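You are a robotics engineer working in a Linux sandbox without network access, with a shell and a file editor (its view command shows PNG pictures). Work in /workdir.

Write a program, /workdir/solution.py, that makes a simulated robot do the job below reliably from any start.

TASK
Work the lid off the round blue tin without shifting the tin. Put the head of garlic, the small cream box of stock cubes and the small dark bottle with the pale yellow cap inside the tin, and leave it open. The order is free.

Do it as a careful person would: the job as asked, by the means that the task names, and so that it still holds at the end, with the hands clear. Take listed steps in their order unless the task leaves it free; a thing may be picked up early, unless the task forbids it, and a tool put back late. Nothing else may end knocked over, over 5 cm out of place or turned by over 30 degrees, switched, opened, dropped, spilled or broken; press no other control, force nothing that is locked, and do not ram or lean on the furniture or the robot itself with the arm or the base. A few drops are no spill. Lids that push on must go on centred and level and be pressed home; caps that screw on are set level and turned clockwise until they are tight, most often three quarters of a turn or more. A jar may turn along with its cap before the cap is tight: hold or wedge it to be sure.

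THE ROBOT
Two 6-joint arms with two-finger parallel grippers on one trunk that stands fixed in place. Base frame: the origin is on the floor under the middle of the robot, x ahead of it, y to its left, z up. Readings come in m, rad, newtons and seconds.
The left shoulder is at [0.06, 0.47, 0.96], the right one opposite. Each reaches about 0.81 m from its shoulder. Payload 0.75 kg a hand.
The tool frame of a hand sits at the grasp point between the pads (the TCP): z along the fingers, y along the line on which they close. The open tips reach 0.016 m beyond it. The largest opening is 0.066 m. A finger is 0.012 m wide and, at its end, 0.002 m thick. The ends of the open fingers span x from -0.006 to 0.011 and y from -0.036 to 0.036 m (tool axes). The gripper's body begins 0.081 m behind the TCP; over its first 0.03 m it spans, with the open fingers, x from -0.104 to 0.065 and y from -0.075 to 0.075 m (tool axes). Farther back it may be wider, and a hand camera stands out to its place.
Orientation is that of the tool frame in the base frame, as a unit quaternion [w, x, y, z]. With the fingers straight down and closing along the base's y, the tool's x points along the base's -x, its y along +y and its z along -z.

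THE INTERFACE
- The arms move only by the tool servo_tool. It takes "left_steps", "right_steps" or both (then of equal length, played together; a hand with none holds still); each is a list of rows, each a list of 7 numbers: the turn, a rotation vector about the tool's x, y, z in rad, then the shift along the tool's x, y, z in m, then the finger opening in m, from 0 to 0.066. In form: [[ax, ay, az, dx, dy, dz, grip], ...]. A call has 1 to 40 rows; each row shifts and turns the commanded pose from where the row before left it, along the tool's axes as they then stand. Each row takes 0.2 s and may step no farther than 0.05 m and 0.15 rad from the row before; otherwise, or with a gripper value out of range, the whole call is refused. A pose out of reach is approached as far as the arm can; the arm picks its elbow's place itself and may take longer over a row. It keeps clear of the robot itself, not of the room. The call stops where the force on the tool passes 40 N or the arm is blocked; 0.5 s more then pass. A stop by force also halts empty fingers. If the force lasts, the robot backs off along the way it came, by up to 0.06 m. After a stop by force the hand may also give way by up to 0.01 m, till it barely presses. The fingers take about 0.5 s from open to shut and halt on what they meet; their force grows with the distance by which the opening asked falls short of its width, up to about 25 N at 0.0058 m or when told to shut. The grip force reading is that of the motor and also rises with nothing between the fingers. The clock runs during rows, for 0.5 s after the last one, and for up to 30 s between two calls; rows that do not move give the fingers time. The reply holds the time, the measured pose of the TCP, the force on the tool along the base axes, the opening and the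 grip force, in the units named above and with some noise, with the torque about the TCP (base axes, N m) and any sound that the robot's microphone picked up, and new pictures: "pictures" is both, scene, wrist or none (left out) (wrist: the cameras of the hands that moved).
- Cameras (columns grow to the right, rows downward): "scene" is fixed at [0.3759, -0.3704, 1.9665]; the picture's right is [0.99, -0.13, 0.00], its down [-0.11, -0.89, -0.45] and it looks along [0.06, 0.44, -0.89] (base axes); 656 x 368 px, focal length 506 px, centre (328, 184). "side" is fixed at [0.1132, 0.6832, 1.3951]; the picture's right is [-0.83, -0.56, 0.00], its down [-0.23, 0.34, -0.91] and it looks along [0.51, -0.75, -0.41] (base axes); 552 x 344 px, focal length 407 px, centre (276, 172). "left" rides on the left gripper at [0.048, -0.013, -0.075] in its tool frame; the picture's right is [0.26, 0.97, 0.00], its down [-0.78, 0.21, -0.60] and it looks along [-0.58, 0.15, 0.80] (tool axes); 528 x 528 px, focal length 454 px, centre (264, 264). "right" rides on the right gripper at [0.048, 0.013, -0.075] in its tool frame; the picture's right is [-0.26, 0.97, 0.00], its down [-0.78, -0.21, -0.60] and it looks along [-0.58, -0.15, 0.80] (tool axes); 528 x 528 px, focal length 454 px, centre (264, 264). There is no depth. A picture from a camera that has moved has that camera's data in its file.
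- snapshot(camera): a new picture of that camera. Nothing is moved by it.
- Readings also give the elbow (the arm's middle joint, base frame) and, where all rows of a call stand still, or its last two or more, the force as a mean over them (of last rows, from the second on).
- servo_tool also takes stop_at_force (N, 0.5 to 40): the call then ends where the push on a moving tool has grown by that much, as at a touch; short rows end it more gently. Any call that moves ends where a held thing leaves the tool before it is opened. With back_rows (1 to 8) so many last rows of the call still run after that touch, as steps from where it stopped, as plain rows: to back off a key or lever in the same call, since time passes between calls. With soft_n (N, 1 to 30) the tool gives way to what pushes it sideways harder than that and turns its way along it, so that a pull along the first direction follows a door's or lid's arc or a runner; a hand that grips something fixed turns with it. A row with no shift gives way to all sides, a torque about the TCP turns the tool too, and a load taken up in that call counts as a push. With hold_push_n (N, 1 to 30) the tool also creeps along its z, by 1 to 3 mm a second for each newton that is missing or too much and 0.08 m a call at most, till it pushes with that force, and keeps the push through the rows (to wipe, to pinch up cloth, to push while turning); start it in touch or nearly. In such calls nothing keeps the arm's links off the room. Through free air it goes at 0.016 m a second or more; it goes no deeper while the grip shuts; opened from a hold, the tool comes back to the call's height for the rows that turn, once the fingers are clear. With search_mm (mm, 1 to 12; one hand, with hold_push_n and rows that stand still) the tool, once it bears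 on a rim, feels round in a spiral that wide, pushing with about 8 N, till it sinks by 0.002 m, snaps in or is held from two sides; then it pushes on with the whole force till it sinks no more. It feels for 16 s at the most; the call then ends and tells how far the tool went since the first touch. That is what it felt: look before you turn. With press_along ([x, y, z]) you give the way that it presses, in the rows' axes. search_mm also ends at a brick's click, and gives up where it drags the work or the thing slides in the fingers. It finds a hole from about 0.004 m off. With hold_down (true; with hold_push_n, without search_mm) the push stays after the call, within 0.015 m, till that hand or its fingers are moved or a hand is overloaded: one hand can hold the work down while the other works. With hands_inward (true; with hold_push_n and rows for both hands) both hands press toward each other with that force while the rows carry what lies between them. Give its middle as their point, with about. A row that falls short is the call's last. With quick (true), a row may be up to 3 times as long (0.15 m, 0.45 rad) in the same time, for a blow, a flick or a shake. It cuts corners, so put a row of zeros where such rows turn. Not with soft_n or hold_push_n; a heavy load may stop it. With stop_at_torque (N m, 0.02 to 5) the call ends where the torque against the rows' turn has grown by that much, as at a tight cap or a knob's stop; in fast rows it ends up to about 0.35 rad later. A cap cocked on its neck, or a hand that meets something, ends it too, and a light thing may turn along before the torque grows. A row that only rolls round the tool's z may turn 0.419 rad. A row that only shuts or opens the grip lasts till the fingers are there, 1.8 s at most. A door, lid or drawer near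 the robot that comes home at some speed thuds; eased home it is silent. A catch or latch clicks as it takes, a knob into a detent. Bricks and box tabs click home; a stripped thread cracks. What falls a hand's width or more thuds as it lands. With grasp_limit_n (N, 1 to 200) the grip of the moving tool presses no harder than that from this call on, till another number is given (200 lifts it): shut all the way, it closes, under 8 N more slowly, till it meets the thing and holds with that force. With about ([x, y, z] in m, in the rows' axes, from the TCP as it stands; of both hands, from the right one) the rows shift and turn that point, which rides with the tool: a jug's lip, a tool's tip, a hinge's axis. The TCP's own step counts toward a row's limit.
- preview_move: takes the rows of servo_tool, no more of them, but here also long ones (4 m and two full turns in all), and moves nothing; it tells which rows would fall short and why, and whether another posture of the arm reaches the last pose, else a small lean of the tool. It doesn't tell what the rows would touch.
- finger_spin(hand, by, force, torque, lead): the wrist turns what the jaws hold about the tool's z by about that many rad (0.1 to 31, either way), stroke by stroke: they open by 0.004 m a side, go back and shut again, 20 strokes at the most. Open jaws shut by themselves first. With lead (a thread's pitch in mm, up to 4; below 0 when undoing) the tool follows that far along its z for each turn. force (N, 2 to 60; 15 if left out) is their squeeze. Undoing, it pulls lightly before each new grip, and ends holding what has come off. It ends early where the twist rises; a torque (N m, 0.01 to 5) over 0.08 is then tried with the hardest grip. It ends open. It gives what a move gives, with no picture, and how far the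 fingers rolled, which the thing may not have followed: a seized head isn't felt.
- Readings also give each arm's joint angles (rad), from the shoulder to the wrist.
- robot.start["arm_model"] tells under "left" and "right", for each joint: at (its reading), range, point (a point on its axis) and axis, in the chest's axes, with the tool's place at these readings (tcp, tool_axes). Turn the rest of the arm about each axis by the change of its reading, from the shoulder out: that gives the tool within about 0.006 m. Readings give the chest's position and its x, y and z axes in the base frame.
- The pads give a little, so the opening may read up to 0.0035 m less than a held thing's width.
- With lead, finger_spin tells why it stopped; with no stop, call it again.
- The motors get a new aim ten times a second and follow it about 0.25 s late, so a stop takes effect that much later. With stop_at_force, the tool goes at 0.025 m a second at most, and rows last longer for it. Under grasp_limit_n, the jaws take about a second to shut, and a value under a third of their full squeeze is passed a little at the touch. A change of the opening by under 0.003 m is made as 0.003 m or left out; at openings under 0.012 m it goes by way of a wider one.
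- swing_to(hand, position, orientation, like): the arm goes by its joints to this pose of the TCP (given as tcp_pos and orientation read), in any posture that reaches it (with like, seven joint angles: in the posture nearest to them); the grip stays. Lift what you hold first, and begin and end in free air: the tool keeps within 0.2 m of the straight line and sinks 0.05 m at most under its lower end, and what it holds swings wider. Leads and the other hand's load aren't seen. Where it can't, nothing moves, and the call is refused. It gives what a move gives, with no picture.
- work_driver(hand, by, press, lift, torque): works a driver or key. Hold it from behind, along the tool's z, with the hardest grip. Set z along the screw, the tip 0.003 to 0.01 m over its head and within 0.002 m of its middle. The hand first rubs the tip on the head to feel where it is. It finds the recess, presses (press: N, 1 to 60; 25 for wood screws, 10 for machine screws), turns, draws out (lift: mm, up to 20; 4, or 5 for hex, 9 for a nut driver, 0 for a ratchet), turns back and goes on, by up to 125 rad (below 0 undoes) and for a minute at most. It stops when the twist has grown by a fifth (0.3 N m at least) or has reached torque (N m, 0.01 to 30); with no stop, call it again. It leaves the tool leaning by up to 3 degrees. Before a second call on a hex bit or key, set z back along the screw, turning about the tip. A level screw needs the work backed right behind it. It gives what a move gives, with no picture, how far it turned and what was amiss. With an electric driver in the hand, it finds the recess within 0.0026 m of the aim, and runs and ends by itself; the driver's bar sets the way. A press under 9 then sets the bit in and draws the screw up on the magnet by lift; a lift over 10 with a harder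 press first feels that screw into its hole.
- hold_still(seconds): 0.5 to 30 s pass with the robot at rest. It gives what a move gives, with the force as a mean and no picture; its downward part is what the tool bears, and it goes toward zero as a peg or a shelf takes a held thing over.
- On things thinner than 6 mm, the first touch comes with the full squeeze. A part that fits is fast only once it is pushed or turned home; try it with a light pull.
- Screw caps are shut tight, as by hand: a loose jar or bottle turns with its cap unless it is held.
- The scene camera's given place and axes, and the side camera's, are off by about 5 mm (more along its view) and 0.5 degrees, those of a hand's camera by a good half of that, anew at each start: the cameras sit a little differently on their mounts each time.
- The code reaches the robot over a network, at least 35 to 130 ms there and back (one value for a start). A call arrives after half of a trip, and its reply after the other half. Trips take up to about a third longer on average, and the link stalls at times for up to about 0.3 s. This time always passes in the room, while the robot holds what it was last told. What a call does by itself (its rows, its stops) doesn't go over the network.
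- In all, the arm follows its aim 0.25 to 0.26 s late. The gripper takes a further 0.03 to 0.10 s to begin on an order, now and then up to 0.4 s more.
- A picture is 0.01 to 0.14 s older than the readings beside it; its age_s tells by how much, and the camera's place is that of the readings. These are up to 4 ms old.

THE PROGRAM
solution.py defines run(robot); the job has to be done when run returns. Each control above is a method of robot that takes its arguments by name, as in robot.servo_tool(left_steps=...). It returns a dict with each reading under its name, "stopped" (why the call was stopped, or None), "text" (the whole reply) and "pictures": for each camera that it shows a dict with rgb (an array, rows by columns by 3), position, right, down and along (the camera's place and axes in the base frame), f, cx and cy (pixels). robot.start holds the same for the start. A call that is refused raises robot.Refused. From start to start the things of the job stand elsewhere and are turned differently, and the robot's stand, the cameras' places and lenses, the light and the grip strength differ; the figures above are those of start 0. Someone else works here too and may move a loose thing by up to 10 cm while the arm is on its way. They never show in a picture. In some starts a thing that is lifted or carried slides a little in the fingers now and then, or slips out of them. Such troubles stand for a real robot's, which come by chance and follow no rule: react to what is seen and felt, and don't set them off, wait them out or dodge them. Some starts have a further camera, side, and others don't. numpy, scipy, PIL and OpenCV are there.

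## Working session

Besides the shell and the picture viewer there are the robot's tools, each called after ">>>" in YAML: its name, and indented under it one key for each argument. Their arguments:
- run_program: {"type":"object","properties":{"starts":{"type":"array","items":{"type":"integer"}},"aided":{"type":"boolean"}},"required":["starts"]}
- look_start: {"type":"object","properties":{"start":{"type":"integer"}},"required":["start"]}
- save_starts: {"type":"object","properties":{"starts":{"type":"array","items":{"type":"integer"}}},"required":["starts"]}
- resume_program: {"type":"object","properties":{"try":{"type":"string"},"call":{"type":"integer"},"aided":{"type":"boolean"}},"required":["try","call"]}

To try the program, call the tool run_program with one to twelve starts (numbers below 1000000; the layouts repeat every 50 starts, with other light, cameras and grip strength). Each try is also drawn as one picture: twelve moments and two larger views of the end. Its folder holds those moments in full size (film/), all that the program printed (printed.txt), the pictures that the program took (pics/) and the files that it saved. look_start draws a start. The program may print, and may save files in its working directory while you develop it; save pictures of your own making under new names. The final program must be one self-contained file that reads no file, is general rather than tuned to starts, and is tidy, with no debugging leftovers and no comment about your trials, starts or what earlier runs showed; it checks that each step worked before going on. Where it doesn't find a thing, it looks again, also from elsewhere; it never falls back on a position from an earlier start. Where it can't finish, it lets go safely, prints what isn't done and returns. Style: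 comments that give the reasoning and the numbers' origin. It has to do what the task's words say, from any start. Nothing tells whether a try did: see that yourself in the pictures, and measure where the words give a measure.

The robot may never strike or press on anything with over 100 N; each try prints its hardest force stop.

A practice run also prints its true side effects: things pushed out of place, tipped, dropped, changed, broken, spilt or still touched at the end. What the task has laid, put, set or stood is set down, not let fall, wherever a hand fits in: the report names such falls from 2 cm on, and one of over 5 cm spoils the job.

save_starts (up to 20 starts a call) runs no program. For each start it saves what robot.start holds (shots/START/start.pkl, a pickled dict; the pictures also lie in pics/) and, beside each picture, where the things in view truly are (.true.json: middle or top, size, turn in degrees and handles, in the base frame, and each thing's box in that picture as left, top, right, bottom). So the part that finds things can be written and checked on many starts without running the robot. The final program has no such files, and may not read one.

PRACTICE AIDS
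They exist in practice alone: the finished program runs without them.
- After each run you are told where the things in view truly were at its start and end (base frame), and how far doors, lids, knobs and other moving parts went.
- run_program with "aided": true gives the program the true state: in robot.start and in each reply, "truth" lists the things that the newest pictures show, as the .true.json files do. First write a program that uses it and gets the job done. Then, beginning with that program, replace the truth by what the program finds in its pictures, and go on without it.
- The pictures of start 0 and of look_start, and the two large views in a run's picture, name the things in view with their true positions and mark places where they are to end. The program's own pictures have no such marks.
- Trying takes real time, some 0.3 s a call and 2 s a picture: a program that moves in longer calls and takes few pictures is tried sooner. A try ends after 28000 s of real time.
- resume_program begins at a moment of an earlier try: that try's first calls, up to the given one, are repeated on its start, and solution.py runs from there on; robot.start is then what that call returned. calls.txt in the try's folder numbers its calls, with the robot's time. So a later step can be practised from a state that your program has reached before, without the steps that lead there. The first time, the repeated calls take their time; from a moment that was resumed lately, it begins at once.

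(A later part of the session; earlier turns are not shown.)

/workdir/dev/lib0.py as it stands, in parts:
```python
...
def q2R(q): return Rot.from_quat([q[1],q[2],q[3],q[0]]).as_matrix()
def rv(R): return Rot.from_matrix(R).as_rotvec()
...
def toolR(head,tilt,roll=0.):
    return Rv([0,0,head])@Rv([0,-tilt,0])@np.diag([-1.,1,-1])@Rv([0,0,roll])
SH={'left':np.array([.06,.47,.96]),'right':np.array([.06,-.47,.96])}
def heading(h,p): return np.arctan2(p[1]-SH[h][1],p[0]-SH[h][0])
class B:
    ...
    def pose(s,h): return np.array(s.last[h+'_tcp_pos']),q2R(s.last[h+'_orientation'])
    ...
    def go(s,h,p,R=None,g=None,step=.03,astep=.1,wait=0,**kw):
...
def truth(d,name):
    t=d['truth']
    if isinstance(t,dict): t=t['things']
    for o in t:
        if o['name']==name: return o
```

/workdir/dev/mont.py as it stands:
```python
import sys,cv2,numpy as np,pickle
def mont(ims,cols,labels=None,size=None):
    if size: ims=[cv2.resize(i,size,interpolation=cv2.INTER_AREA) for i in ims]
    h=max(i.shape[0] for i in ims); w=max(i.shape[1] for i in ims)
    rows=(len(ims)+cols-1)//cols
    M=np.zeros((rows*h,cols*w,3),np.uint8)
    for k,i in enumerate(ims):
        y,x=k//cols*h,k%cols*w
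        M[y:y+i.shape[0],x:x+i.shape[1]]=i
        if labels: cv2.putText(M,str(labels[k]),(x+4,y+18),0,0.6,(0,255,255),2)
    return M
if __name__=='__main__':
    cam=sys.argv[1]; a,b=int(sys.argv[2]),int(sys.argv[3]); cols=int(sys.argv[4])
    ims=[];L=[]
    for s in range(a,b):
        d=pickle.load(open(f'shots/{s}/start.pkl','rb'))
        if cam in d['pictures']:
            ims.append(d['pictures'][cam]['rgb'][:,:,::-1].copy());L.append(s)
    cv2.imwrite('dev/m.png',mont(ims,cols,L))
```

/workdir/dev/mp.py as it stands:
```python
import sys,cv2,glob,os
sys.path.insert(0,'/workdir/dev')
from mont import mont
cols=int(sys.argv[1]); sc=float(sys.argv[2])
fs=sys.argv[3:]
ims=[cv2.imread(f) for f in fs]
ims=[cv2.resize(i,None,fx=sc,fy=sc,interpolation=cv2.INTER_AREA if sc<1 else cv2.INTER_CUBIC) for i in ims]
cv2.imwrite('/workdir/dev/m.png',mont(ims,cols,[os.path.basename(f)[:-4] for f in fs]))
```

>>> run_program:
  starts: [1]
  aided: true

```text
start 1: the program ran to its end; ended at 20 s after 22 calls; force stops 0; side effects: biscuit tin/cap is still touched; picture: runs/003_start1/film.png
truly, at the start (base frame, m): biscuit tin middle [0.44, 0.08, 0.952], turned -90.0 degrees; bottle of vanilla essence middle [0.662, 0.217, 0.965], turned -179.0 degrees; head of garlic middle [0.357, -0.103, 0.933], turned 124.0 degrees; box of stock cubes middle [0.425, 0.311, 0.935], turned 15.0 degrees; lid middle [0.44, 0.08, 0.998], turned -90.0 degrees; rice cooker lever middle [0.483, -0.312, 0.974], slid to -0.0 (shut 0.0, open 0.016); rice cooker lid middle [0.64, -0.29, 1.135], turned -90.0 degrees; rice cooker pot middle [0.64, -0.29, 1.033], turned -90.0 degrees; rice cooker middle [0.634, -0.291, 1.005], turned -82.0 degrees
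truly, at the end (base frame, m): biscuit tin middle [0.44, 0.085, 0.952], turned -90.0 degrees; bottle of vanilla essence middle [0.662, 0.217, 0.965], turned -179.0 degrees; head of garlic middle [0.357, -0.103, 0.933], turned 124.0 degrees; box of stock cubes middle [0.425, 0.311, 0.935], turned 15.0 degrees; lid middle [0.439, 0.087, 1.039], turned -90.0 degrees; jar of honey middle [0.68, 0.04, 0.962], turned -75.0 degrees; cumin jar middle [0.68, 0.12, 0.955], turned -75.0 degrees; rice cooker lever middle [0.483, -0.312, 0.974], slid to -0.0 (shut 0.0, open 0.016); jar of instant coffee middle [0.76, 0.1, 0.972], turned -75.0 degrees; bottle of soy sauce middle [0.76, -0.01, 1.027], turned -75.0 degrees; third counter drawer middle [0.471, -0.003, 0.731], slid to 0.0 (shut 0.0, open 0.37); bottle of chilli sauce middle [0.79, 0.16, 0.985], turned -75.0 degrees; jar of annatto paste middle [0.775, 0.23, 0.952], turned -75.0 degrees; rice cooker lid middle [0.64, -0.29, 1.135], turned -90.0 degrees; rice cooker pot middle [0.64, -0.29, 1.033], turned -90.0 degrees; tin of peas middle [0.77, 0.305, 0.952], turned -75.0 degrees
truly, parts that move: rice cooker lever slides from 0 (shut) to 16 (open) mm: -0 at the start, -0 to -0 on the way, -0 at the end; third counter drawer slides from 0 (shut) to 370 (open) mm: 0 at the start, 0 to 0 on the way, 0 at the end
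0.0], [0.0, 0.0, 1.0]]
       biscuit tin [0.44, 0.085, 0.952] -90.0 0 [0.91, 0.995]
       lid [0.44, 0.085, 1.002] -90.0 0 [0.985, 1.018]
t=11.5 left p=[0.4366 0.0818 1.0337] err=[-1.2 -0.5 -6. ] aerr=[ 0.2     0.8196 -0.1055] F=[-12.8, 12.4, -10.2] T=[-0.31, -0.2, 0.03] w=0.0199 gf=33.8 q=[0.798, 0.487, 0.0, 0.983, 0.009, 1.422, -0.002] stop=None
chest axes: [[1.0, 0.0, 0.0], [0.0, 1.0, 0.0], [0.0, 0.0, 1.0]]
       biscuit tin [0.44, 0.085, 0.952] -90.0 0 [0.91, 0.995]
       lid [0.44, 0.086, 1.009] -90.0 0 [0.991, 1.026]
t=13.1 left p=[0.4363 0.0822 1.0385] err=[-1.5 -0.1 -6.2] aerr=[ 0.0511  0.7589 -0.1134] F=[-12.6, 11.6, -9.5] T=[-0.33, -0.26, -0.01] w=0.0199 gf=32.9 q=[0.798, 0.487, 0.0, 0.967, 0.009, 1.438, -0.002] stop=None
chest axes: [[1.0, 0.0, 0.0], [0.0, 1.0, 0.0], [0.0, 0.0, 1.0]]
       biscuit tin [0.44, 0.085, 0.952] -90.0 0 [0.91, 0.995]
       lid [0.44, 0.086, 1.014] -90.0 0 [0.996, 1.031]
t=14.7 left p=[0.4364 0.0826 1.0463] err=[-1.4  0.3 -3.4] aerr=[ 0.007   0.6542 -0.1076] F=[-16.3, 15.3, -10.8] T=[-0.32, -0.21, 0.01] w=0.0199 gf=32.7 q=[0.798, 0.487, 0.0, 0.942, 0.009, 1.459, -0.002] stop=None
chest axes: [[1.0, 0.0, 0.0], [0.0, 1.0, 0.0], [0.0, 0.0, 1.0]]
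       biscuit tin [0.44, 0.085, 0.952] -90.0 0 [0.91, 0.995]
       lid [0.44, 0.086, 1.022] -90.0 0 [1.004, 1.039]
t=16.3 left p=[0.4363 0.0827 1.0534] err=[-1.5  0.4 -1.3] aerr=[-0.1998  0.4949 -0.0051] F=[-16.2, 16.7, -11.8] T=[-0.32, -0.23, 0.0] w=0.0199 gf=33.0 q=[0.798, 0.487, 0.0, 0.92, 0.009, 1.478, -0.002] stop=None
chest axes: [[1.0, 0.0, 0.0], [0.0, 1.0, 0.0], [0.0, 0.0, 1.0]]
       biscuit tin [0.44, 0.085, 0.952] -90.0 0 [0.91, 0.995]
       lid [0.439, 0.086, 1.028] -90.0 1 [1.01, 1.047]
t=17.9 left p=[0.436  0.0834 1.0596] err=[-1.8  1.1 -0.1] aerr=[-0.2439  0.3902  0.0007] F=[-17.8, 17.2, -12.5] T=[-0.32, -0.21, 0.01] w=0.0199 gf=33.2 q=[0.796, 0.489, 0.0, 0.895, 0.009, 1.497, -0.002] stop=None
chest axes: [[1.0, 0.0, 0.0], [0.0, 1.0, 0.0], [0.0, 0.0, 1.0]]
       biscuit tin [0.44, 0.085, 0.952] -90.0 0 [0.91, 0.995]
       lid [0.439, 0.087, 1.035] -90.0 1 [1.016, 1.053]
t=19.5 left p=[0.4361 0.0832 1.0638] err=[-1.7  0.9 -0.9] aerr=[-0.2439  0.3902  0.0007] F=[-17.8, 18.6, -12.7] T=[-0.32, -0.2, 0.0] w=0.0199 gf=32.8 q=[0.796, 0.492, 0.0, 0.874, 0.009, 1.515, -0.002] stop=None
chest axes: [[1.0, 0.0, 0.0], [0.0, 1.0, 0.0], [0.0, 0.0, 1.0]]
       biscuit tin [0.44, 0.085, 0.952] -90.0 0 [0.91, 0.995]
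       lid [0.439, 0.087, 1.039] -90.0 1 [1.02, 1.058]
```

```bash
cd /workdir; head -14 runs/003_start1/printed.txt; ls runs/003_start1/pics | grep png | tr '\n' ' '; python3 dev/mp.py 3 1 runs/003_start1/pics/{003_left,004_left,022_left,005_side,021_side}.png
```

```text
t=2.5 left p=[0.4388 0.0794 1.0709] err=[-1.2 -0.6  0.9] aerr=[0.4201 0.2495 0.2264] F=[-18.0, 16.9, -10.6] T=[0.16, 0.08, 0.08] w=0.0449 gf=0.1 q=[0.803, 0.534, 0.0, 0.78, -0.003, 1.574, 0.005] stop=None
t=3.8 left p=[0.4422 0.0777 1.0233] err=[  2.2  -2.3 -10.7] aerr=[0.5943 0.9159 0.0731] F=[19.2, -20.4, 8.8] T=[0.31, 0.22, 0.07] w=0.0449 gf=0.0 q=[0.798, 0.522, 0.0, 0.958, 0.003, 1.419, -0.002] stop=None
t=5.2 left p=[0.4407 0.0791 1.0235] err=[ 2.9 -3.2 -1.2] aerr=[-0.2275  0.1367  0.0261] F=[17.9, -20.2, 12.6] T=[0.26, 0.26, 0.09] w=0.0449 gf=0.1 q=[0.798, 0.492, 0.0, 1.012, 0.003, 1.375, 0.0] stop=None
t=6.7 left p=[0.4381 0.0779 1.023 ] err=[ 0.3 -4.4 -1.7] aerr=[-0.3988  0.3161 -0.0514] F=[15.8, -18.5, 11.5] T=[0.43, 0.11, 0.1] w=0.0199 gf=32.9 q=[0.801, 0.489, 0.0, 1.018, 0.009, 1.372, 0.0] stop=None
       biscuit tin [0.441, 0.082, 0.952] -90.0 0 [0.91, 0.995]
       lid [0.441, 0.082, 0.998] -90.0 0 [0.981, 1.015]
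t=8.3 left p=[0.4371 0.0798 1.0224] err=[-0.7 -2.5 -7.3] aerr=[ 0.007   0.6542 -0.1076] F=[-5.9, 4.0, -6.3] T=[-0.35, -0.26, 0.0] w=0.0199 gf=33.0 q=[0.799, 0.489, 0.0, 1.019, 0.009, 1.382, -0.002] stop=None
heard: pop
       biscuit tin [0.44, 0.083, 0.952] -90.0 0 [0.91, 0.995]
       lid [0.44, 0.084, 0.998] -90.0 0 [0.98, 1.015]
t=9.9 left p=[0.4366 0.0816 1.0265] err=[-1.2 -0.7 -8.2] aerr=[ 0.2884  1.0292 -0.1171] F=[-11.6, 10.9, -9.3] T=[-0.33, -0.25, 0.02] w=0.0199 gf=32.9 q=[0.798, 0.489, 0.0, 1.005, 0.009, 1.401, -0.002] stop=None
chest axes: [[1.0, 0.0, 0.0], [0.0, 1.0, 0.0], [0.0, 0.0, 1.0]]
       biscuit tin [0.44, 0.085, 0.952] -90.0 0 [0.91, 0.995]
       lid [0.44, 0.085, 1.002] -90.0 0 [0.985, 1.018]
000_left.png 000_right.png 000_scene.png 000_side.png 003_left.png 005_left.png 006_side.png 008_side.png 010_side.png 013_side.png 015_side.png 017_side.png 019_side.png 022_side.png 024_side.png 025_left.png [ WARN:0@0.020] global loadsave.cpp:275 findDecoder imread_('runs/003_start1/pics/004_left.png'): can't open/read file: check file path/integrity
[ WARN:0@0.020] global loadsave.cpp:275 findDecoder imread_('runs/003_start1/pics/022_left.png'): can't open/read file: check file path/integrity
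[ WARN:0@0.020] global loadsave.cpp:275 findDecoder imread_('runs/003_start1/pics/005_side.png'): can't open/read file: check file path/integrity
[ WARN:0@0.020] global loadsave.cpp:275 findDecoder imread_('runs/003_start1/pics/021_side.png'): can't open/read file: check file path/integrity
Traceback (most recent call last):
  File "/workdir/dev/mp.py", line 7, in <module>
    ims=[cv2.resize(i,None,fx=sc,fy=sc,interpolation=cv2.INTER_AREA if sc<1 else cv2.INTER_CUBIC) for i in ims]
         ~~~~~~~~~~^^^^^^^^^^^^^^^^^^^^^^^^^^^^^^^^^^^^^^^^^^^^^^^^^^^^^^^^^^^^^^^^^^^^^^^^^^^^^^
cv2.error: OpenCV(4.12.0) /io/opencv/modules/imgproc/src/resize.cpp:4208: error: (-215:Assertion failed) !ssize.empty() in function 'resize'
```

View /workdir/dev/m.png

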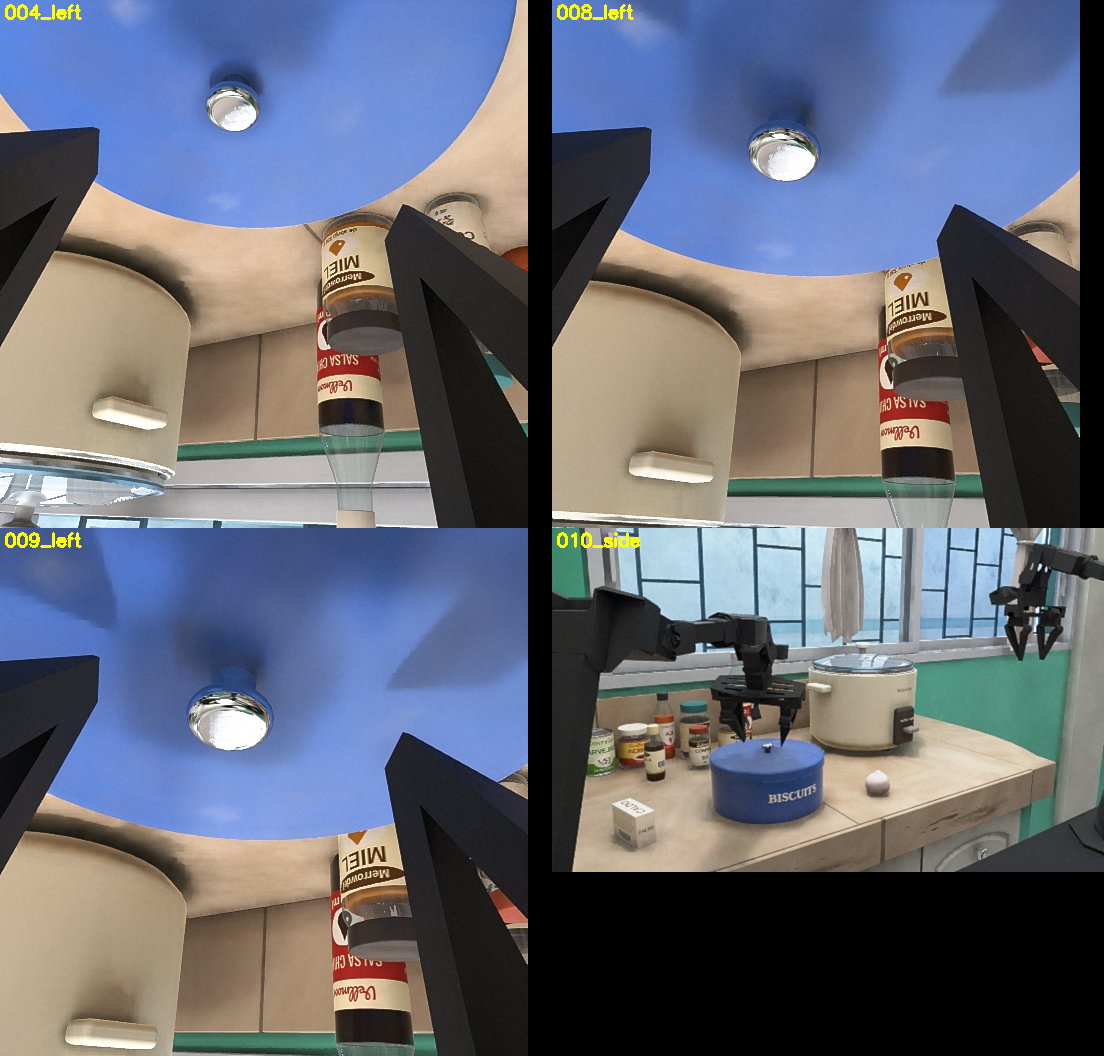

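```bash
cd /workdir; python3 dev/mp.py 3 1 runs/003_start1/pics/{003_left,005_left,025_left,006_side,024_side}.png; cat runs/003_start1/calls.txt | head -20
```

```text
1 2.5 s servo_tool
2 3.8 s servo_tool
3 5.2 s servo_tool
4 6.7 s servo_tool
5 6.8 s snapshot
6 8.3 s servo_tool
7 8.4 s snapshot
8 9.9 s servo_tool
9 10.0 s snapshot
10 11.5 s servo_tool
11 11.6 s snapshot
12 13.1 s servo_tool
13 13.2 s snapshot
14 14.7 s servo_tool
15 14.8 s snapshot
16 16.3 s servo_tool
17 16.4 s snapshot
18 17.9 s servo_tool
19 17.9 s snapshot
20 19.5 s servo_tool
```

View /workdir/dev/m.png

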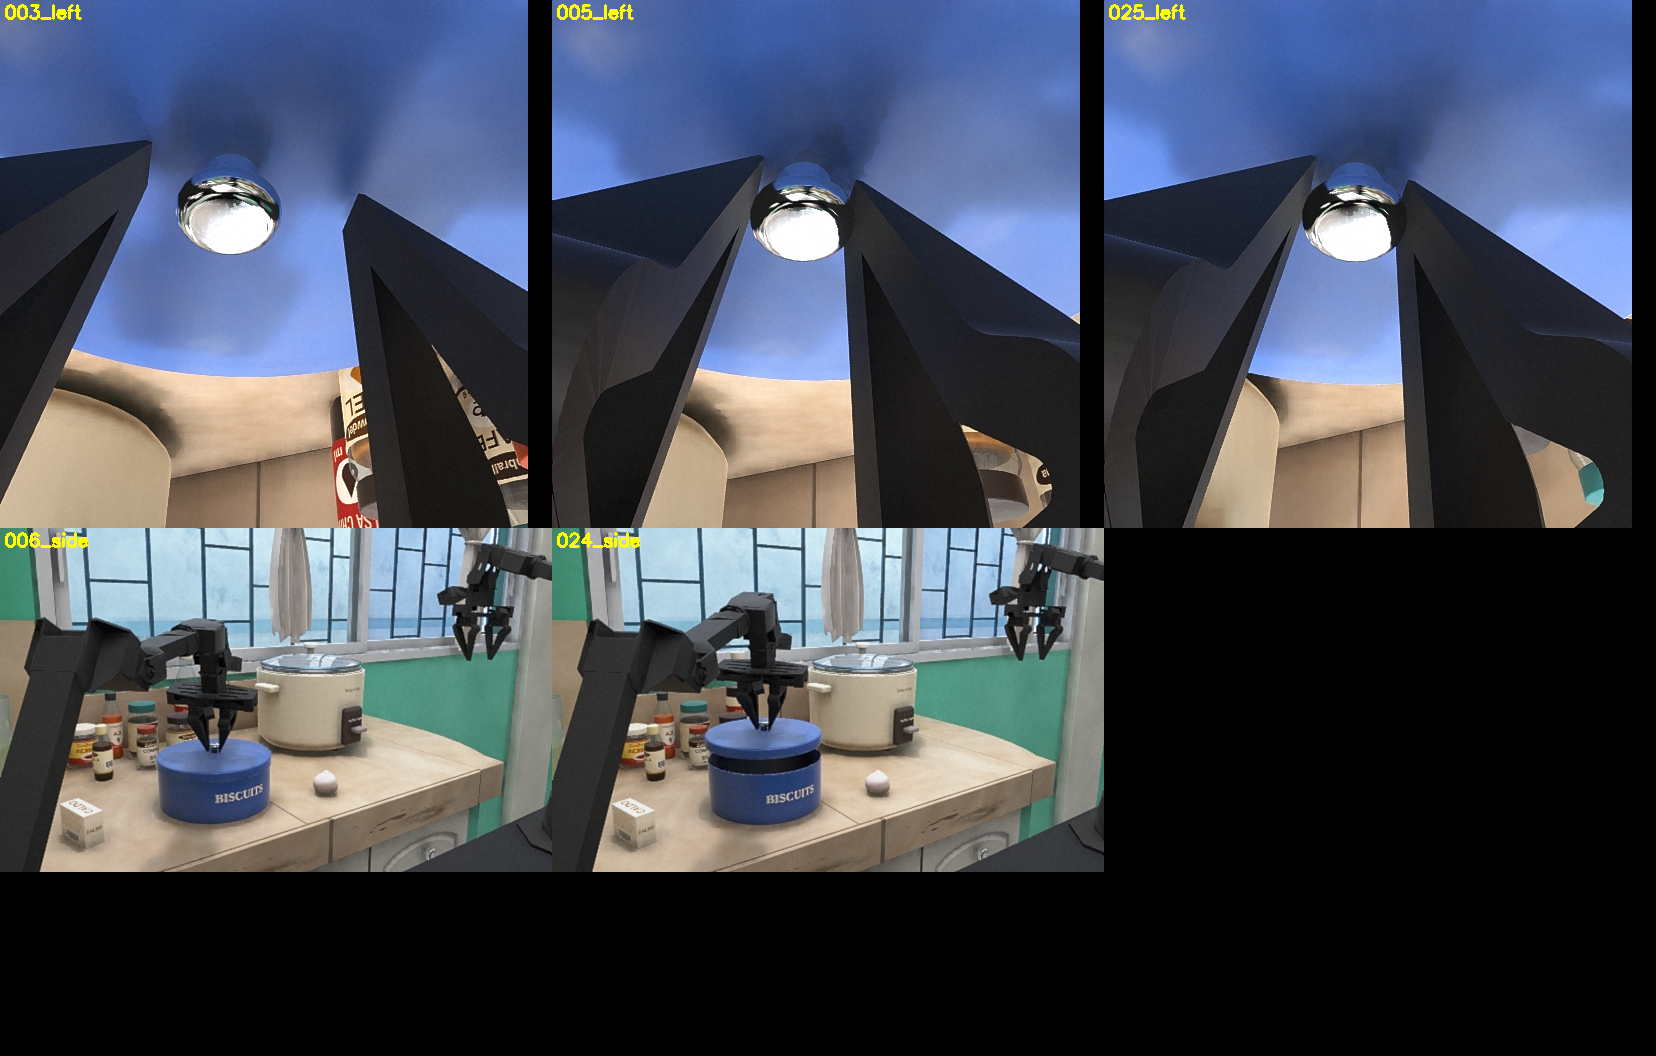

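```bash
cd /workdir; cat >> dev/lib0.py <<'E'
L1,L2,L3,BEND=0.30594,0.3,0.1997,0.1974
SG={'left':np.array([-1,1,1,-1,1,-1.]),'right':np.ones(6)}
def Ry(a): c,s=np.cos(a),np.sin(a); return np.array([[c,0,s],[0,1,0],[-s,0,c]])
def Rz(a): c,s=np.cos(a),np.sin(a); return np.array([[c,-s,0],[s,c,0],[0,0,1]])
def fk(h,q):
    q=np.array(q)*SG[h]
    A=Rz(q[0]); e=SH[h]+A@Ry(q[1]+BEND)@[0,0,L1]
    F=A@Ry(q[1]+q[2]); w=e+F@[0,0,L2]
    R=F@Rz(q[3])@Ry(q[4])@Rz(q[5])
    return w+R[:,2]*L3,R
def ik(h,p,R):
    w=p-R[:,2]*L3-SH[h]; q0=np.arctan2(w[1],w[0]); r=np.hypot(w[0],w[1]); d=np.linalg.norm(w)
    c=(d*d-L1*L1-L2*L2)/(2*L1*L2)
    el=np.arccos(np.clip(c,-1,1))
    a=np.arctan2(r,w[2])-np.arctan2(L2*np.sin(el),L1+L2*np.cos(el))
    q1=a-BEND; q2=el+BEND
    M=(Rz(q0)@Ry(q1+q2)).T@R
    q4=np.arccos(np.clip(M[2,2],-1,1)); q3=np.arctan2(M[1,2],M[0,2]); q5=np.arctan2(M[2,1],-M[2,0])
    return np.array([q0,q1,q2,q3,q4,q5])*SG[h]
def jq(d,h): q=d[h+'_joint angles']; return np.array(q[:2]+q[3:])
E
cat > dev/t1.py <<'E'
exec(open('dev/lib0.py').read())
for s in range(0,20,3):
    d=pickle.load(open(f'shots/{s}/start.pkl','rb'))
    for h in SH:
        m=d['arm_model'][h]; q=np.array(m['at'][:2]+m['at'][3:])
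        p,R=fk(h,q)
        print(s,h,(p-d[h+'_tcp_pos'])*1000,(p-m['tcp']-np.array(d['chest position']))*1000,np.degrees(rv(R@q2R(d[h+'_orientation']).T)),ik(h,p,R)-q)
E
python3 dev/t1.py
```

```text
0 left [ 0.0869 -0.3382 -0.089 ] [ 0.1869 -0.3382  0.011 ] [-0.0214  0.0212 -0.0054] [ 0. -0.  0. -0. -0.  0.]
0 right [0.5577 0.0347 0.2712] [0.3577 0.0347 0.2712] [ 0.0188 -0.0185  0.0808] [ 0.  0. -0.  0.  0.  0.]
3 left [ 0.1865 -0.0791  0.2745] [ 0.4865 -0.0791  0.1745] [ 0.027   0.0417 -0.0733] [-0. -0.  0. -0. -0. -0.]
3 right [-0.1565  0.4962 -0.233 ] [ 0.2435  0.2962 -0.133 ] [-0.0545  0.0423  0.0354] [ 0. -0.  0.  0.  0.  0.]
6 left [ 0.1874 -0.1152  0.1648] [0.4874 0.0848 0.2648] [-0.0216  0.0856 -0.1005] [ 0. -0.  0.  0. -0.  0.]
6 right [0.1256 0.4028 0.1125] [0.3256 0.5028 0.1125] [-0.042   0.0253  0.0815] [ 0.  0. -0.  0.  0.  0.]
9 left [ 0.1528 -0.1003 -0.2754] [ 0.0528 -0.4003 -0.2754] [ 0.0342 -0.0505 -0.0106] [ 0.  0. -0.  0.  0. -0.]
9 right [ 0.2064  0.5342 -0.1028] [ 0.0064  0.4342 -0.3028] [ 0.027  -0.0175  0.0668] [ 0.  0. -0.  0.  0.  0.]
12 left [ 0.4629 -0.3742  0.1403] [ 0.1629 -0.3742 -0.1597] [-0.0407  0.092  -0.0478] [ 0. -0.  0.  0.  0.  0.]
12 right [ 0.3928 -0.0225  0.2271] [ 0.1928 -0.0225  0.0271] [-0.0072 -0.0078  0.0786] [ 0. -0.  0. -0.  0.  0.]
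15 left [ 0.4484 -0.1722 -0.1968] [ 0.4484 -0.4722 -0.0968] [ 0.0567  0.0547 -0.0029] [ 0. -0.  0. -0. -0.  0.]
15 right [0.3547 0.074  0.4055] [ 0.5547 -0.126   0.1055] [-0.0371 -0.0236  0.013 ] [-0.  0. -0. -0.  0. -0.]
18 left [0.4953 0.1291 0.2336] [0.3953 0.1291 0.2336] [ 0.0394 -0.0141  0.0241] [ 0. -0.  0.  0.  0.  0.]
18 right [ 0.1515  0.3604 -0.2198] [ 0.1515  0.4604 -0.0198] [-0.0094  0.0508  0.0961] [ 0.  0. -0. -0.  0.  0.]
```

```bash
cd /workdir; cat dev/lib0.py > solution.py; cat >> solution.py <<'E'
def run(robot):
    b=B(robot); b.show=lambda h:None
    h='left'
    k=np.array(truth(robot.start,'lid')['handles'][0])
    R=toolR(heading(h,k),np.radians(35))
    def rep(tag):
        qc=ik(h,*b.cmd[h]); q=jq(b.last,h); p,Rr=b.pose(h)
        print(f"{tag:10s} t={b.last['clock']:.1f} dq={np.round((q-qc)*1000).astype(int)} q={q} e={np.round((p-b.cmd[h][0])*1000,1)} F={b.last[h+'_ft_force']}")
    p0=k+[0,0,0.10]
    b.go(h,p0,R);rep('arrive')
    for i in range(3):
        b.go(h,p0,R,wait=5);rep('wait')
    b.last=robot.hold_still(seconds=5);rep('hold')
    q0=ik(h,p0,R)
    for j in (0,1,2,4):
        for d in [5,10,15,20,30,40,30,20,15,10,5,0,-10,-20,0]:
            q=q0.copy();q[j]+=d/1000
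            b.go(h,*fk(h,q));rep(f'j{j} {d}')
E
```

```text
(no output)
```

>>> run_program:
  starts: [0]
  aided: true

```text
start 0: the program ran to its end; ended at 61 s after 65 calls; force stops 0; side effects: none; picture: runs/004_start0/film.png
truly, at the start (base frame, m): biscuit tin middle [0.49, 0.03, 0.952], turned -90.0 degrees; bottle of vanilla essence middle [0.748, 0.17, 0.965], turned 18.0 degrees; head of garlic middle [0.371, -0.126, 0.933], turned 113.0 degrees; box of stock cubes middle [0.407, 0.257, 0.935], turned -114.0 degrees; lid middle [0.49, 0.03, 0.998], turned -90.0 degrees; rice cooker lever middle [0.533, -0.362, 0.974], slid to -0.0 (shut 0.0, open 0.016); rice cooker lid middle [0.69, -0.34, 1.135], turned -90.0 degrees; rice cooker pot middle [0.69, -0.34, 1.033], turned -90.0 degrees; rice cooker middle [0.684, -0.341, 1.005], turned -82.0 degrees
truly, at the end (base frame, m): biscuit tin middle [0.49, 0.03, 0.952], turned -90.0 degrees; bottle of vanilla essence middle [0.748, 0.17, 0.965], turned 18.0 degrees; head of garlic middle [0.371, -0.126, 0.933], turned 113.0 degrees; box of stock cubes middle [0.407, 0.257, 0.935], turned -114.0 degrees; lid middle [0.49, 0.03, 0.998], turned -90.0 degrees; jar of honey middle [0.73, -0.01, 0.962], turned -75.0 degrees; cumin jar middle [0.73, 0.07, 0.955], turned -75.0 degrees; rice cooker lever middle [0.533, -0.362, 0.974], slid to -0.0 (shut 0.0, open 0.016); bottle of soy sauce middle [0.81, -0.06, 1.027], turned -75.0 degrees; jar of instant coffee middle [0.81, 0.05, 0.972], turned -75.0 degrees; bottle of chilli sauce middle [0.84, 0.11, 0.985], turned -75.0 degrees; third counter drawer middle [0.521, -0.052, 0.731], slid to 0.0 (shut 0.0, open 0.37);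 jar of annatto paste middle [0.825, 0.18, 0.952], turned -75.0 degrees; rice cooker lid middle [0.69, -0.34, 1.135], turned -90.0 degrees; rice cooker pot middle [0.69, -0.34, 1.033], turned -90.0 degrees; tin of peas middle [0.82, 0.255, 0.952], turned -75.0 degrees
truly, parts that move: rice cooker lever slides from 0 (shut) to 16 (open) mm: -0 at the start, -0 to -0 on the way, -0 at the end; third counter drawer slides from 0 (shut) to 370 (open) mm: 0 at the start, 0 to 0 on the way, 0 at the end
3]
j2 5       t=45.8 dq=[ -1  14 -17   2  16   2] q=[0.796 0.606 0.634 0.002 1.309 0.002] e=[ 0.4  0.3 -2.8] F=[-14.5, 14.9, -13.3]
j2 0       t=46.6 dq=[ -1  12 -14   2   9   2] q=[0.796 0.604 0.632 0.002 1.302 0.002] e=[ 0.9 -0.5 -3.6] F=[9.9, -11.2, 10.0]
j2 -10     t=47.4 dq=[-1 14 -9  3  9  2] q=[0.796 0.606 0.627 0.003 1.302 0.002] e=[ 0.7 -0.5 -5.6] F=[-14.2, 13.8, -10.9]
j2 -20     t=48.2 dq=[-1 14 -8  3  7  2] q=[0.796 0.606 0.618 0.003 1.3   0.002] e=[ 0.8 -0.5 -5.7] F=[0.9, 0.7, -0.4]
j2 0       t=49.0 dq=[ -1  14 -28   3  13   2] q=[0.796 0.606 0.618 0.003 1.306 0.002] e=[ 1.2 -1.   1.4] F=[-3.8, 2.0, -1.7]
j4 5       t=49.7 dq=[ -1  14 -14   3   8   2] q=[0.796 0.606 0.632 0.003 1.306 0.002] e=[ 0.9 -0.8 -3. ] F=[-3.7, 3.6, -3.0]
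j4 10      t=50.5 dq=[ -1  14 -14   3   3   2] q=[0.796 0.606 0.632 0.003 1.306 0.002] e=[ 1.4 -1.3 -2.6] F=[4.5, -5.7, 2.8]
j4 15      t=51.2 dq=[ -1  12 -12   0   1   2] q=[0.796 0.604 0.634 0.    1.309 0.002] e=[ 1.9 -0.9 -3.3] F=[8.3, -7.5, 6.0]
j4 20      t=52.1 dq=[ -1  14 -23   0  17   2] q=[0.796 0.606 0.623 0.    1.33  0.002] e=[ 0.9  0.6 -1. ] F=[-7.9, 8.1, -5.4]
j4 30      t=52.9 dq=[-1 14 -9  3  3  2] q=[0.796 0.606 0.637 0.003 1.326 0.002] e=[ 1.4 -1.2 -4.4] F=[-2.7, 0.5, -1.9]
j4 40      t=53.7 dq=[-1 12 -9  2  0  2] q=[0.796 0.604 0.637 0.002 1.333 0.002] e=[ 1.6 -1.3 -4.2] F=[1.0, -0.8, -0.8]
j4 30      t=54.4 dq=[ -1  14 -14   2  16   2] q=[0.796 0.606 0.632 0.002 1.339 0.002] e=[ 0.4  0.4 -4.1] F=[-12.5, 12.9, -9.4]
j4 20      t=55.2 dq=[ -1  12 -12   2  13   2] q=[0.796 0.604 0.634 0.002 1.326 0.002] e=[ 0.7  0.  -4. ] F=[8.4, -8.2, 7.3]
j4 15      t=56.0 dq=[-1 12 -7  2  8  2] q=[0.796 0.604 0.639 0.002 1.316 0.002] e=[ 0.7 -0.4 -5.7] F=[11.4, -12.9, 8.9]
j4 10      t=56.7 dq=[ -1  14 -12   3  13   2] q=[0.796 0.606 0.634 0.003 1.316 0.002] e=[ 0.4 -0.2 -4.5] F=[-13.9, 14.8, -12.4]
j4 5       t=57.6 dq=[ -1  14 -16   2  20   2] q=[0.796 0.606 0.63  0.002 1.318 0.002] e=[-0.   0.7 -3.6] F=[-9.5, 11.1, -8.3]
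j4 0       t=58.4 dq=[ -1  14 -16   3  18   2] q=[0.796 0.606 0.63  0.003 1.311 0.002] e=[-0.1  0.4 -3.6] F=[-9.1, 8.6, -5.6]
j4 -10     t=59.1 dq=[ -1  14 -14   3  16   2] q=[0.796 0.606 0.632 0.003 1.299 0.002] e=[-0.   0.3 -4.4] F=[-3.7, 3.7, -2.7]
j4 -20     t=59.9 dq=[ -1  14 -12   3  13   2] q=[0.796 0.606 0.634 0.003 1.286 0.002] e=[ 0.3  0.  -4.3] F=[0.1, 0.0, 1.1]
j4 0       t=60.7 dq=[ -1  14 -11   2   0   2] q=[0.796 0.606 0.635 0.002 1.293 0.002] e=[ 1.9 -1.2 -3.7] F=[2.3, -2.8, 1.0]
```

```bash
cd /workdir; cat runs/004_start0/printed.txt
```

```text
arrive     t=2.7 dq=[-1 -2 -2  5 14  5] q=[0.796 0.59  0.644 0.005 1.307 0.005] e=[-1.9  2.1  0.2] F=[-18.1, 17.0, -10.3]
wait       t=4.5 dq=[ -1   3 -11   5  14   0] q=[0.796 0.595 0.635 0.005 1.307 0.   ] e=[-1.   1.1  1. ] F=[-16.2, 16.8, -11.4]
wait       t=6.2 dq=[ -3   3 -11   5  14   0] q=[0.794 0.595 0.635 0.005 1.307 0.   ] e=[-0.8  1.1  1.2] F=[-14.9, 14.2, -8.9]
wait       t=8.0 dq=[ -3   3 -12   5  14   0] q=[0.794 0.595 0.634 0.005 1.307 0.   ] e=[-0.6  1.1  1.3] F=[-12.3, 12.6, -7.3]
hold       t=13.6 dq=[ -3   5 -14   5  14   0] q=[0.794 0.597 0.632 0.005 1.307 0.   ] e=[0.1 1.  1.3] F=[-8.9, 8.5, -4.9]
j0 5       t=14.3 dq=[ -4   5 -14   3  14   0] q=[0.798 0.597 0.632 0.003 1.307 0.   ] e=[1.2 2.  1.4] F=[-11.8, 12.4, -6.9]
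j0 10      t=15.1 dq=[ -8   5 -11   5   9   0] q=[0.799 0.597 0.635 0.005 1.302 0.   ] e=[2.3 2.5 1. ] F=[7.8, -7.9, 8.1]
j0 15      t=15.8 dq=[-6  5 -7  3  7  0] q=[0.806 0.597 0.639 0.003 1.3   0.   ] e=[ 1.6  1.9 -0.6] F=[-0.8, 1.3, 0.4]
j0 20      t=16.6 dq=[-7  5 -4  3  6  0] q=[0.81  0.597 0.642 0.003 1.299 0.   ] e=[ 2.7  3.1 -2. ] F=[9.5, -9.4, 9.9]
j0 30      t=17.4 dq=[-7  5 -4  5  7  0] q=[0.82  0.597 0.642 0.005 1.3   0.   ] e=[ 1.8  2.2 -1.9] F=[-12.8, 13.9, -11.8]
j0 40      t=18.1 dq=[-6  3  2  5  0 -2] q=[ 0.831  0.595  0.648  0.005  1.293 -0.002] e=[ 2.   1.7 -2.9] F=[11.0, -11.2, 10.4]
j0 30      t=18.9 dq=[ 0  5  2  5  0 -2] q=[ 0.827  0.597  0.648  0.005  1.293 -0.002] e=[-0.8 -1.2 -2.8] F=[-7.3, 7.5, -5.1]
j0 20      t=19.7 dq=[-4  5  0  9  2 -3] q=[ 0.813  0.597  0.646  0.009  1.295 -0.003] e=[ 0.3  0.1 -3.1] F=[-15.7, 16.2, -13.4]
j0 15      t=20.4 dq=[ 0  5 10  5 -7 -3] q=[ 0.812  0.597  0.656  0.005  1.286 -0.003] e=[-0.4 -1.4 -5.5] F=[11.8, -12.3, 9.7]
j0 10      t=21.2 dq=[-2  5 -7  5  7 -3] q=[ 0.805  0.597  0.639  0.005  1.3   -0.003] e=[-0.1 -0.1 -0.7] F=[-18.2, 17.2, -13.3]
j0 5       t=22.1 dq=[ 1  5 -7  5  6 -2] q=[ 0.803  0.597  0.639  0.005  1.299 -0.002] e=[-1.1 -1.2 -1.1] F=[-7.9, 8.5, -5.2]
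j0 0       t=22.8 dq=[-1  5 -7  7  6 -2] q=[ 0.796  0.597  0.639  0.007  1.299 -0.002] e=[-0.5 -0.7 -1.3] F=[-5.9, 5.0, -2.2]
j0 -10     t=23.6 dq=[-2  5 -7  9  6 -3] q=[ 0.785  0.597  0.639  0.009  1.299 -0.003] e=[-0.5 -0.6 -1.3] F=[3.8, -4.7, 4.7]
j0 -20     t=24.4 dq=[  0   7 -14   9  14  -3] q=[ 0.777  0.599  0.632  0.009  1.307 -0.003] e=[-1.2 -0.4  0.7] F=[0.2, -1.9, 2.5]
j0 0       t=25.1 dq=[-8  5 -4  9  6 -2] q=[ 0.789  0.597  0.642  0.009  1.299 -0.002] e=[ 2.   1.8 -2.6] F=[2.8, -2.1, 4.4]
j1 5       t=26.1 dq=[-5  2 -5  5  7  0] q=[0.792 0.599 0.641 0.005 1.3   0.   ] e=[0.5 2.  0.9] F=[-17.2, 19.3, -13.5]
j1 10      t=27.0 dq=[-3 -3 -9  3  7  2] q=[0.794 0.599 0.637 0.003 1.3   0.002] e=[-0.2  1.4  4.5] F=[-1.8, 2.1, 2.9]
j1 15      t=27.7 dq=[-3 -5 -7  3  4  2] q=[0.794 0.602 0.639 0.003 1.297 0.002] e=[-0.5  1.2  6.4] F=[2.7, -0.9, 6.7]
j1 20      t=28.5 dq=[-1 -3 -7 -2  2  2] q=[ 0.796  0.609  0.639 -0.002  1.295  0.002] e=[0.3 1.3 4. ] F=[-11.4, 13.0, -6.6]
j1 30      t=29.3 dq=[-1 -4 -7  2  4  2] q=[0.796 0.618 0.639 0.002 1.297 0.002] e=[-0.3  0.9  5. ] F=[-5.1, 5.0, -0.8]
j1 40      t=30.1 dq=[-1  0 -9  2 13  2] q=[0.796 0.632 0.637 0.002 1.306 0.002] e=[-0.9  1.4  2.4] F=[-19.1, 19.1, -13.1]
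j1 30      t=30.8 dq=[ -1  10 -11   0  13   2] q=[0.796 0.632 0.635 0.    1.306 0.002] e=[ 0.2  0.5 -3.3] F=[-11.8, 11.4, -7.3]
j1 20      t=31.6 dq=[ -1  20 -12   2  13   2] q=[0.796 0.632 0.634 0.002 1.306 0.002] e=[ 1.1 -0.4 -8.5] F=[-10.6, 12.0, -11.5]
j1 15      t=32.4 dq=[ -1  25 -12   2  14   2] q=[0.796 0.632 0.634 0.002 1.307 0.002] e=[  1.6  -0.9 -11.4] F=[-1.9, 2.5, -4.5]
j1 10      t=33.1 dq=[ -1  30 -19   2  18   2] q=[0.796 0.632 0.627 0.002 1.311 0.002] e=[  1.9  -1.2 -12.5] F=[3.6, -2.6, -1.8]
j1 5       t=34.0 dq=[-1 33 -5  2  2  2] q=[0.796 0.63  0.641 0.002 1.295 0.002] e=[  3.5  -2.9 -18.6] F=[22.1, -23.0, 12.2]
j1 0       t=34.8 dq=[-1 36 -5  2  4  2] q=[0.796 0.628 0.641 0.002 1.297 0.002] e=[  3.5  -3.1 -21.2] F=[4.4, -3.2, -4.0]
j1 -10     t=35.6 dq=[ -1  36 -11   2   7   2] q=[0.796 0.618 0.635 0.002 1.3   0.002] e=[  3.4  -2.8 -19. ] F=[21.0, -21.8, 11.4]
j1 -20     t=36.4 dq=[ -1  41 -16   2  13   2] q=[0.796 0.613 0.63  0.002 1.306 0.002] e=[  3.8  -3.2 -20.3] F=[19.3, -19.5, 11.0]
j1 0       t=37.1 dq=[-1 14 -5  2  2  2] q=[0.796 0.606 0.641 0.002 1.295 0.002] e=[ 1.6 -0.8 -6.1] F=[1.6, -0.8, -0.6]
j2 5       t=37.9 dq=[ -1  14 -10   0   2   2] q=[0.796 0.606 0.641 0.    1.295 0.002] e=[ 1.7 -0.9 -4.2] F=[2.9, -4.7, 0.8]
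j2 10      t=38.7 dq=[-1 12 -2  0  0  2] q=[0.796 0.604 0.654 0.    1.293 0.002] e=[ 1.3 -0.7 -6.9] F=[8.2, -8.0, 5.8]
j2 15      t=39.4 dq=[-1 12 -3  0  0  2] q=[0.796 0.604 0.658 0.    1.293 0.002] e=[ 1.3 -0.5 -6.2] F=[1.7, -1.8, -0.4]
j2 20      t=40.2 dq=[-1 12  2  0 -1  2] q=[0.796 0.604 0.668 0.    1.292 0.002] e=[ 1.3 -0.8 -8.1] F=[14.4, -15.0, 11.1]
j2 30      t=41.0 dq=[-1 12 -9  2  6  2] q=[0.796 0.604 0.667 0.002 1.299 0.002] e=[ 1.1 -0.3 -4.1] F=[9.4, -9.6, 6.6]
j2 40      t=41.8 dq=[-1 12 -5  2  2  2] q=[0.796 0.604 0.681 0.002 1.295 0.002] e=[ 1.4 -0.7 -5.1] F=[10.1, -10.2, 8.1]
j2 30      t=42.5 dq=[-1 12 -4  3 11  2] q=[0.796 0.604 0.672 0.003 1.304 0.002] e=[ 0.1  0.4 -6.8] F=[-0.2, 0.4, -0.8]
j2 20      t=43.3 dq=[-1 12 -8  2 13  2] q=[0.796 0.604 0.658 0.002 1.306 0.002] e=[ 0.3  0.1 -5.6] F=[-12.7, 13.1, -11.3]
j2 15      t=44.2 dq=[ -1  12 -10   5  14   2] q=[0.796 0.604 0.651 0.005 1.307 0.002] e=[-0.3  0.2 -5.4] F=[-12.9, 11.8, -10.7]
j2 10      t=45.0 dq=[ -1  12 -26   3  23   2] q=[0.796 0.604 0.63  0.003 1.316 0.002] e=[-0.   0.4 -0.1] F=[6.8, -7.7, 8.3]
j2 5       t=45.8 dq=[ -1  14 -17   2  16   2] q=[0.796 0.606 0.634 0.002 1.309 0.002] e=[ 0.4  0.3 -2.8] F=[-14.5, 14.9, -13.3]
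j2 0       t=46.6 dq=[ -1  12 -14   2   9   2] q=[0.796 0.604 0.632 0.002 1.302 0.002] e=[ 0.9 -0.5 -3.6] F=[9.9, -11.2, 10.0]
j2 -10     t=47.4 dq=[-1 14 -9  3  9  2] q=[0.796 0.606 0.627 0.003 1.302 0.002] e=[ 0.7 -0.5 -5.6] F=[-14.2, 13.8, -10.9]
j2 -20     t=48.2 dq=[-1 14 -8  3  7  2] q=[0.796 0.606 0.618 0.003 1.3   0.002] e=[ 0.8 -0.5 -5.7] F=[0.9, 0.7, -0.4]
j2 0       t=49.0 dq=[ -1  14 -28   3  13   2] q=[0.796 0.606 0.618 0.003 1.306 0.002] e=[ 1.2 -1.   1.4] F=[-3.8, 2.0, -1.7]
j4 5       t=49.7 dq=[ -1  14 -14   3   8   2] q=[0.796 0.606 0.632 0.003 1.306 0.002] e=[ 0.9 -0.8 -3. ] F=[-3.7, 3.6, -3.0]
j4 10      t=50.5 dq=[ -1  14 -14   3   3   2] q=[0.796 0.606 0.632 0.003 1.306 0.002] e=[ 1.4 -1.3 -2.6] F=[4.5, -5.7, 2.8]
j4 15      t=51.2 dq=[ -1  12 -12   0   1   2] q=[0.796 0.604 0.634 0.    1.309 0.002] e=[ 1.9 -0.9 -3.3] F=[8.3, -7.5, 6.0]
j4 20      t=52.1 dq=[ -1  14 -23   0  17   2] q=[0.796 0.606 0.623 0.    1.33  0.002] e=[ 0.9  0.6 -1. ] F=[-7.9, 8.1, -5.4]
j4 30      t=52.9 dq=[-1 14 -9  3  3  2] q=[0.796 0.606 0.637 0.003 1.326 0.002] e=[ 1.4 -1.2 -4.4] F=[-2.7, 0.5, -1.9]
j4 40      t=53.7 dq=[-1 12 -9  2  0  2] q=[0.796 0.604 0.637 0.002 1.333 0.002] e=[ 1.6 -1.3 -4.2] F=[1.0, -0.8, -0.8]
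j4 30      t=54.4 dq=[ -1  14 -14   2  16   2] q=[0.796 0.606 0.632 0.002 1.339 0.002] e=[ 0.4  0.4 -4.1] F=[-12.5, 12.9, -9.4]
j4 20      t=55.2 dq=[ -1  12 -12   2  13   2] q=[0.796 0.604 0.634 0.002 1.326 0.002] e=[ 0.7  0.  -4. ] F=[8.4, -8.2, 7.3]
j4 15      t=56.0 dq=[-1 12 -7  2  8  2] q=[0.796 0.604 0.639 0.002 1.316 0.002] e=[ 0.7 -0.4 -5.7] F=[11.4, -12.9, 8.9]
j4 10      t=56.7 dq=[ -1  14 -12   3  13   2] q=[0.796 0.606 0.634 0.003 1.316 0.002] e=[ 0.4 -0.2 -4.5] F=[-13.9, 14.8, -12.4]
j4 5       t=57.6 dq=[ -1  14 -16   2  20   2] q=[0.796 0.606 0.63  0.002 1.318 0.002] e=[-0.   0.7 -3.6] F=[-9.5, 11.1, -8.3]
j4 0       t=58.4 dq=[ -1  14 -16   3  18   2] q=[0.796 0.606 0.63  0.003 1.311 0.002] e=[-0.1  0.4 -3.6] F=[-9.1, 8.6, -5.6]
j4 -10     t=59.1 dq=[ -1  14 -14   3  16   2] q=[0.796 0.606 0.632 0.003 1.299 0.002] e=[-0.   0.3 -4.4] F=[-3.7, 3.7, -2.7]
j4 -20     t=59.9 dq=[ -1  14 -12   3  13   2] q=[0.796 0.606 0.634 0.003 1.286 0.002] e=[ 0.3  0.  -4.3] F=[0.1, 0.0, 1.1]
j4 0       t=60.7 dq=[ -1  14 -11   2   0   2] q=[0.796 0.606 0.635 0.002 1.293 0.002] e=[ 1.9 -1.2 -3.7] F=[2.3, -2.8, 1.0]
```

```bash
cd /workdir; cat >> dev/lib0.py <<'E'
LOG=[]
def snap(b,cam,tag=''):
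    r=b.r.snapshot(camera=cam)
    LOG.append(dict(tag=tag,cam=cam,pic=r['pictures'][cam],truth=r.get('truth'),last={k:v for k,v in b.last.items() if k not in('pictures','truth','text','arm_model')},cmd=dict(b.cmd)))
    return r
def dump(): pickle.dump(LOG,open('log.pkl','wb'))
E
cat dev/lib0.py > solution.py; cat >> solution.py <<'E'
def run(robot):
    b=B(robot)
    pr=np.array([0.40,-0.15,1.16])
    pl=np.array([0.30,0.12,1.22])
    b.go('left',pl,toolR(heading('left',pl)-0.35,np.radians(54)))
    for hd in (0.3,0.3+0.78,0.3+1.57,0.3-1.57,0.3-0.78):
        b.go('right',pr,toolR(hd,0),g=0.03,wait=2)
        snap(b,'left')
    b.go('right',pr,toolR(0.3+1.57,0),g=0.066,wait=2)
    snap(b,'left')
    dump()
E
```

```text
(no output)
```

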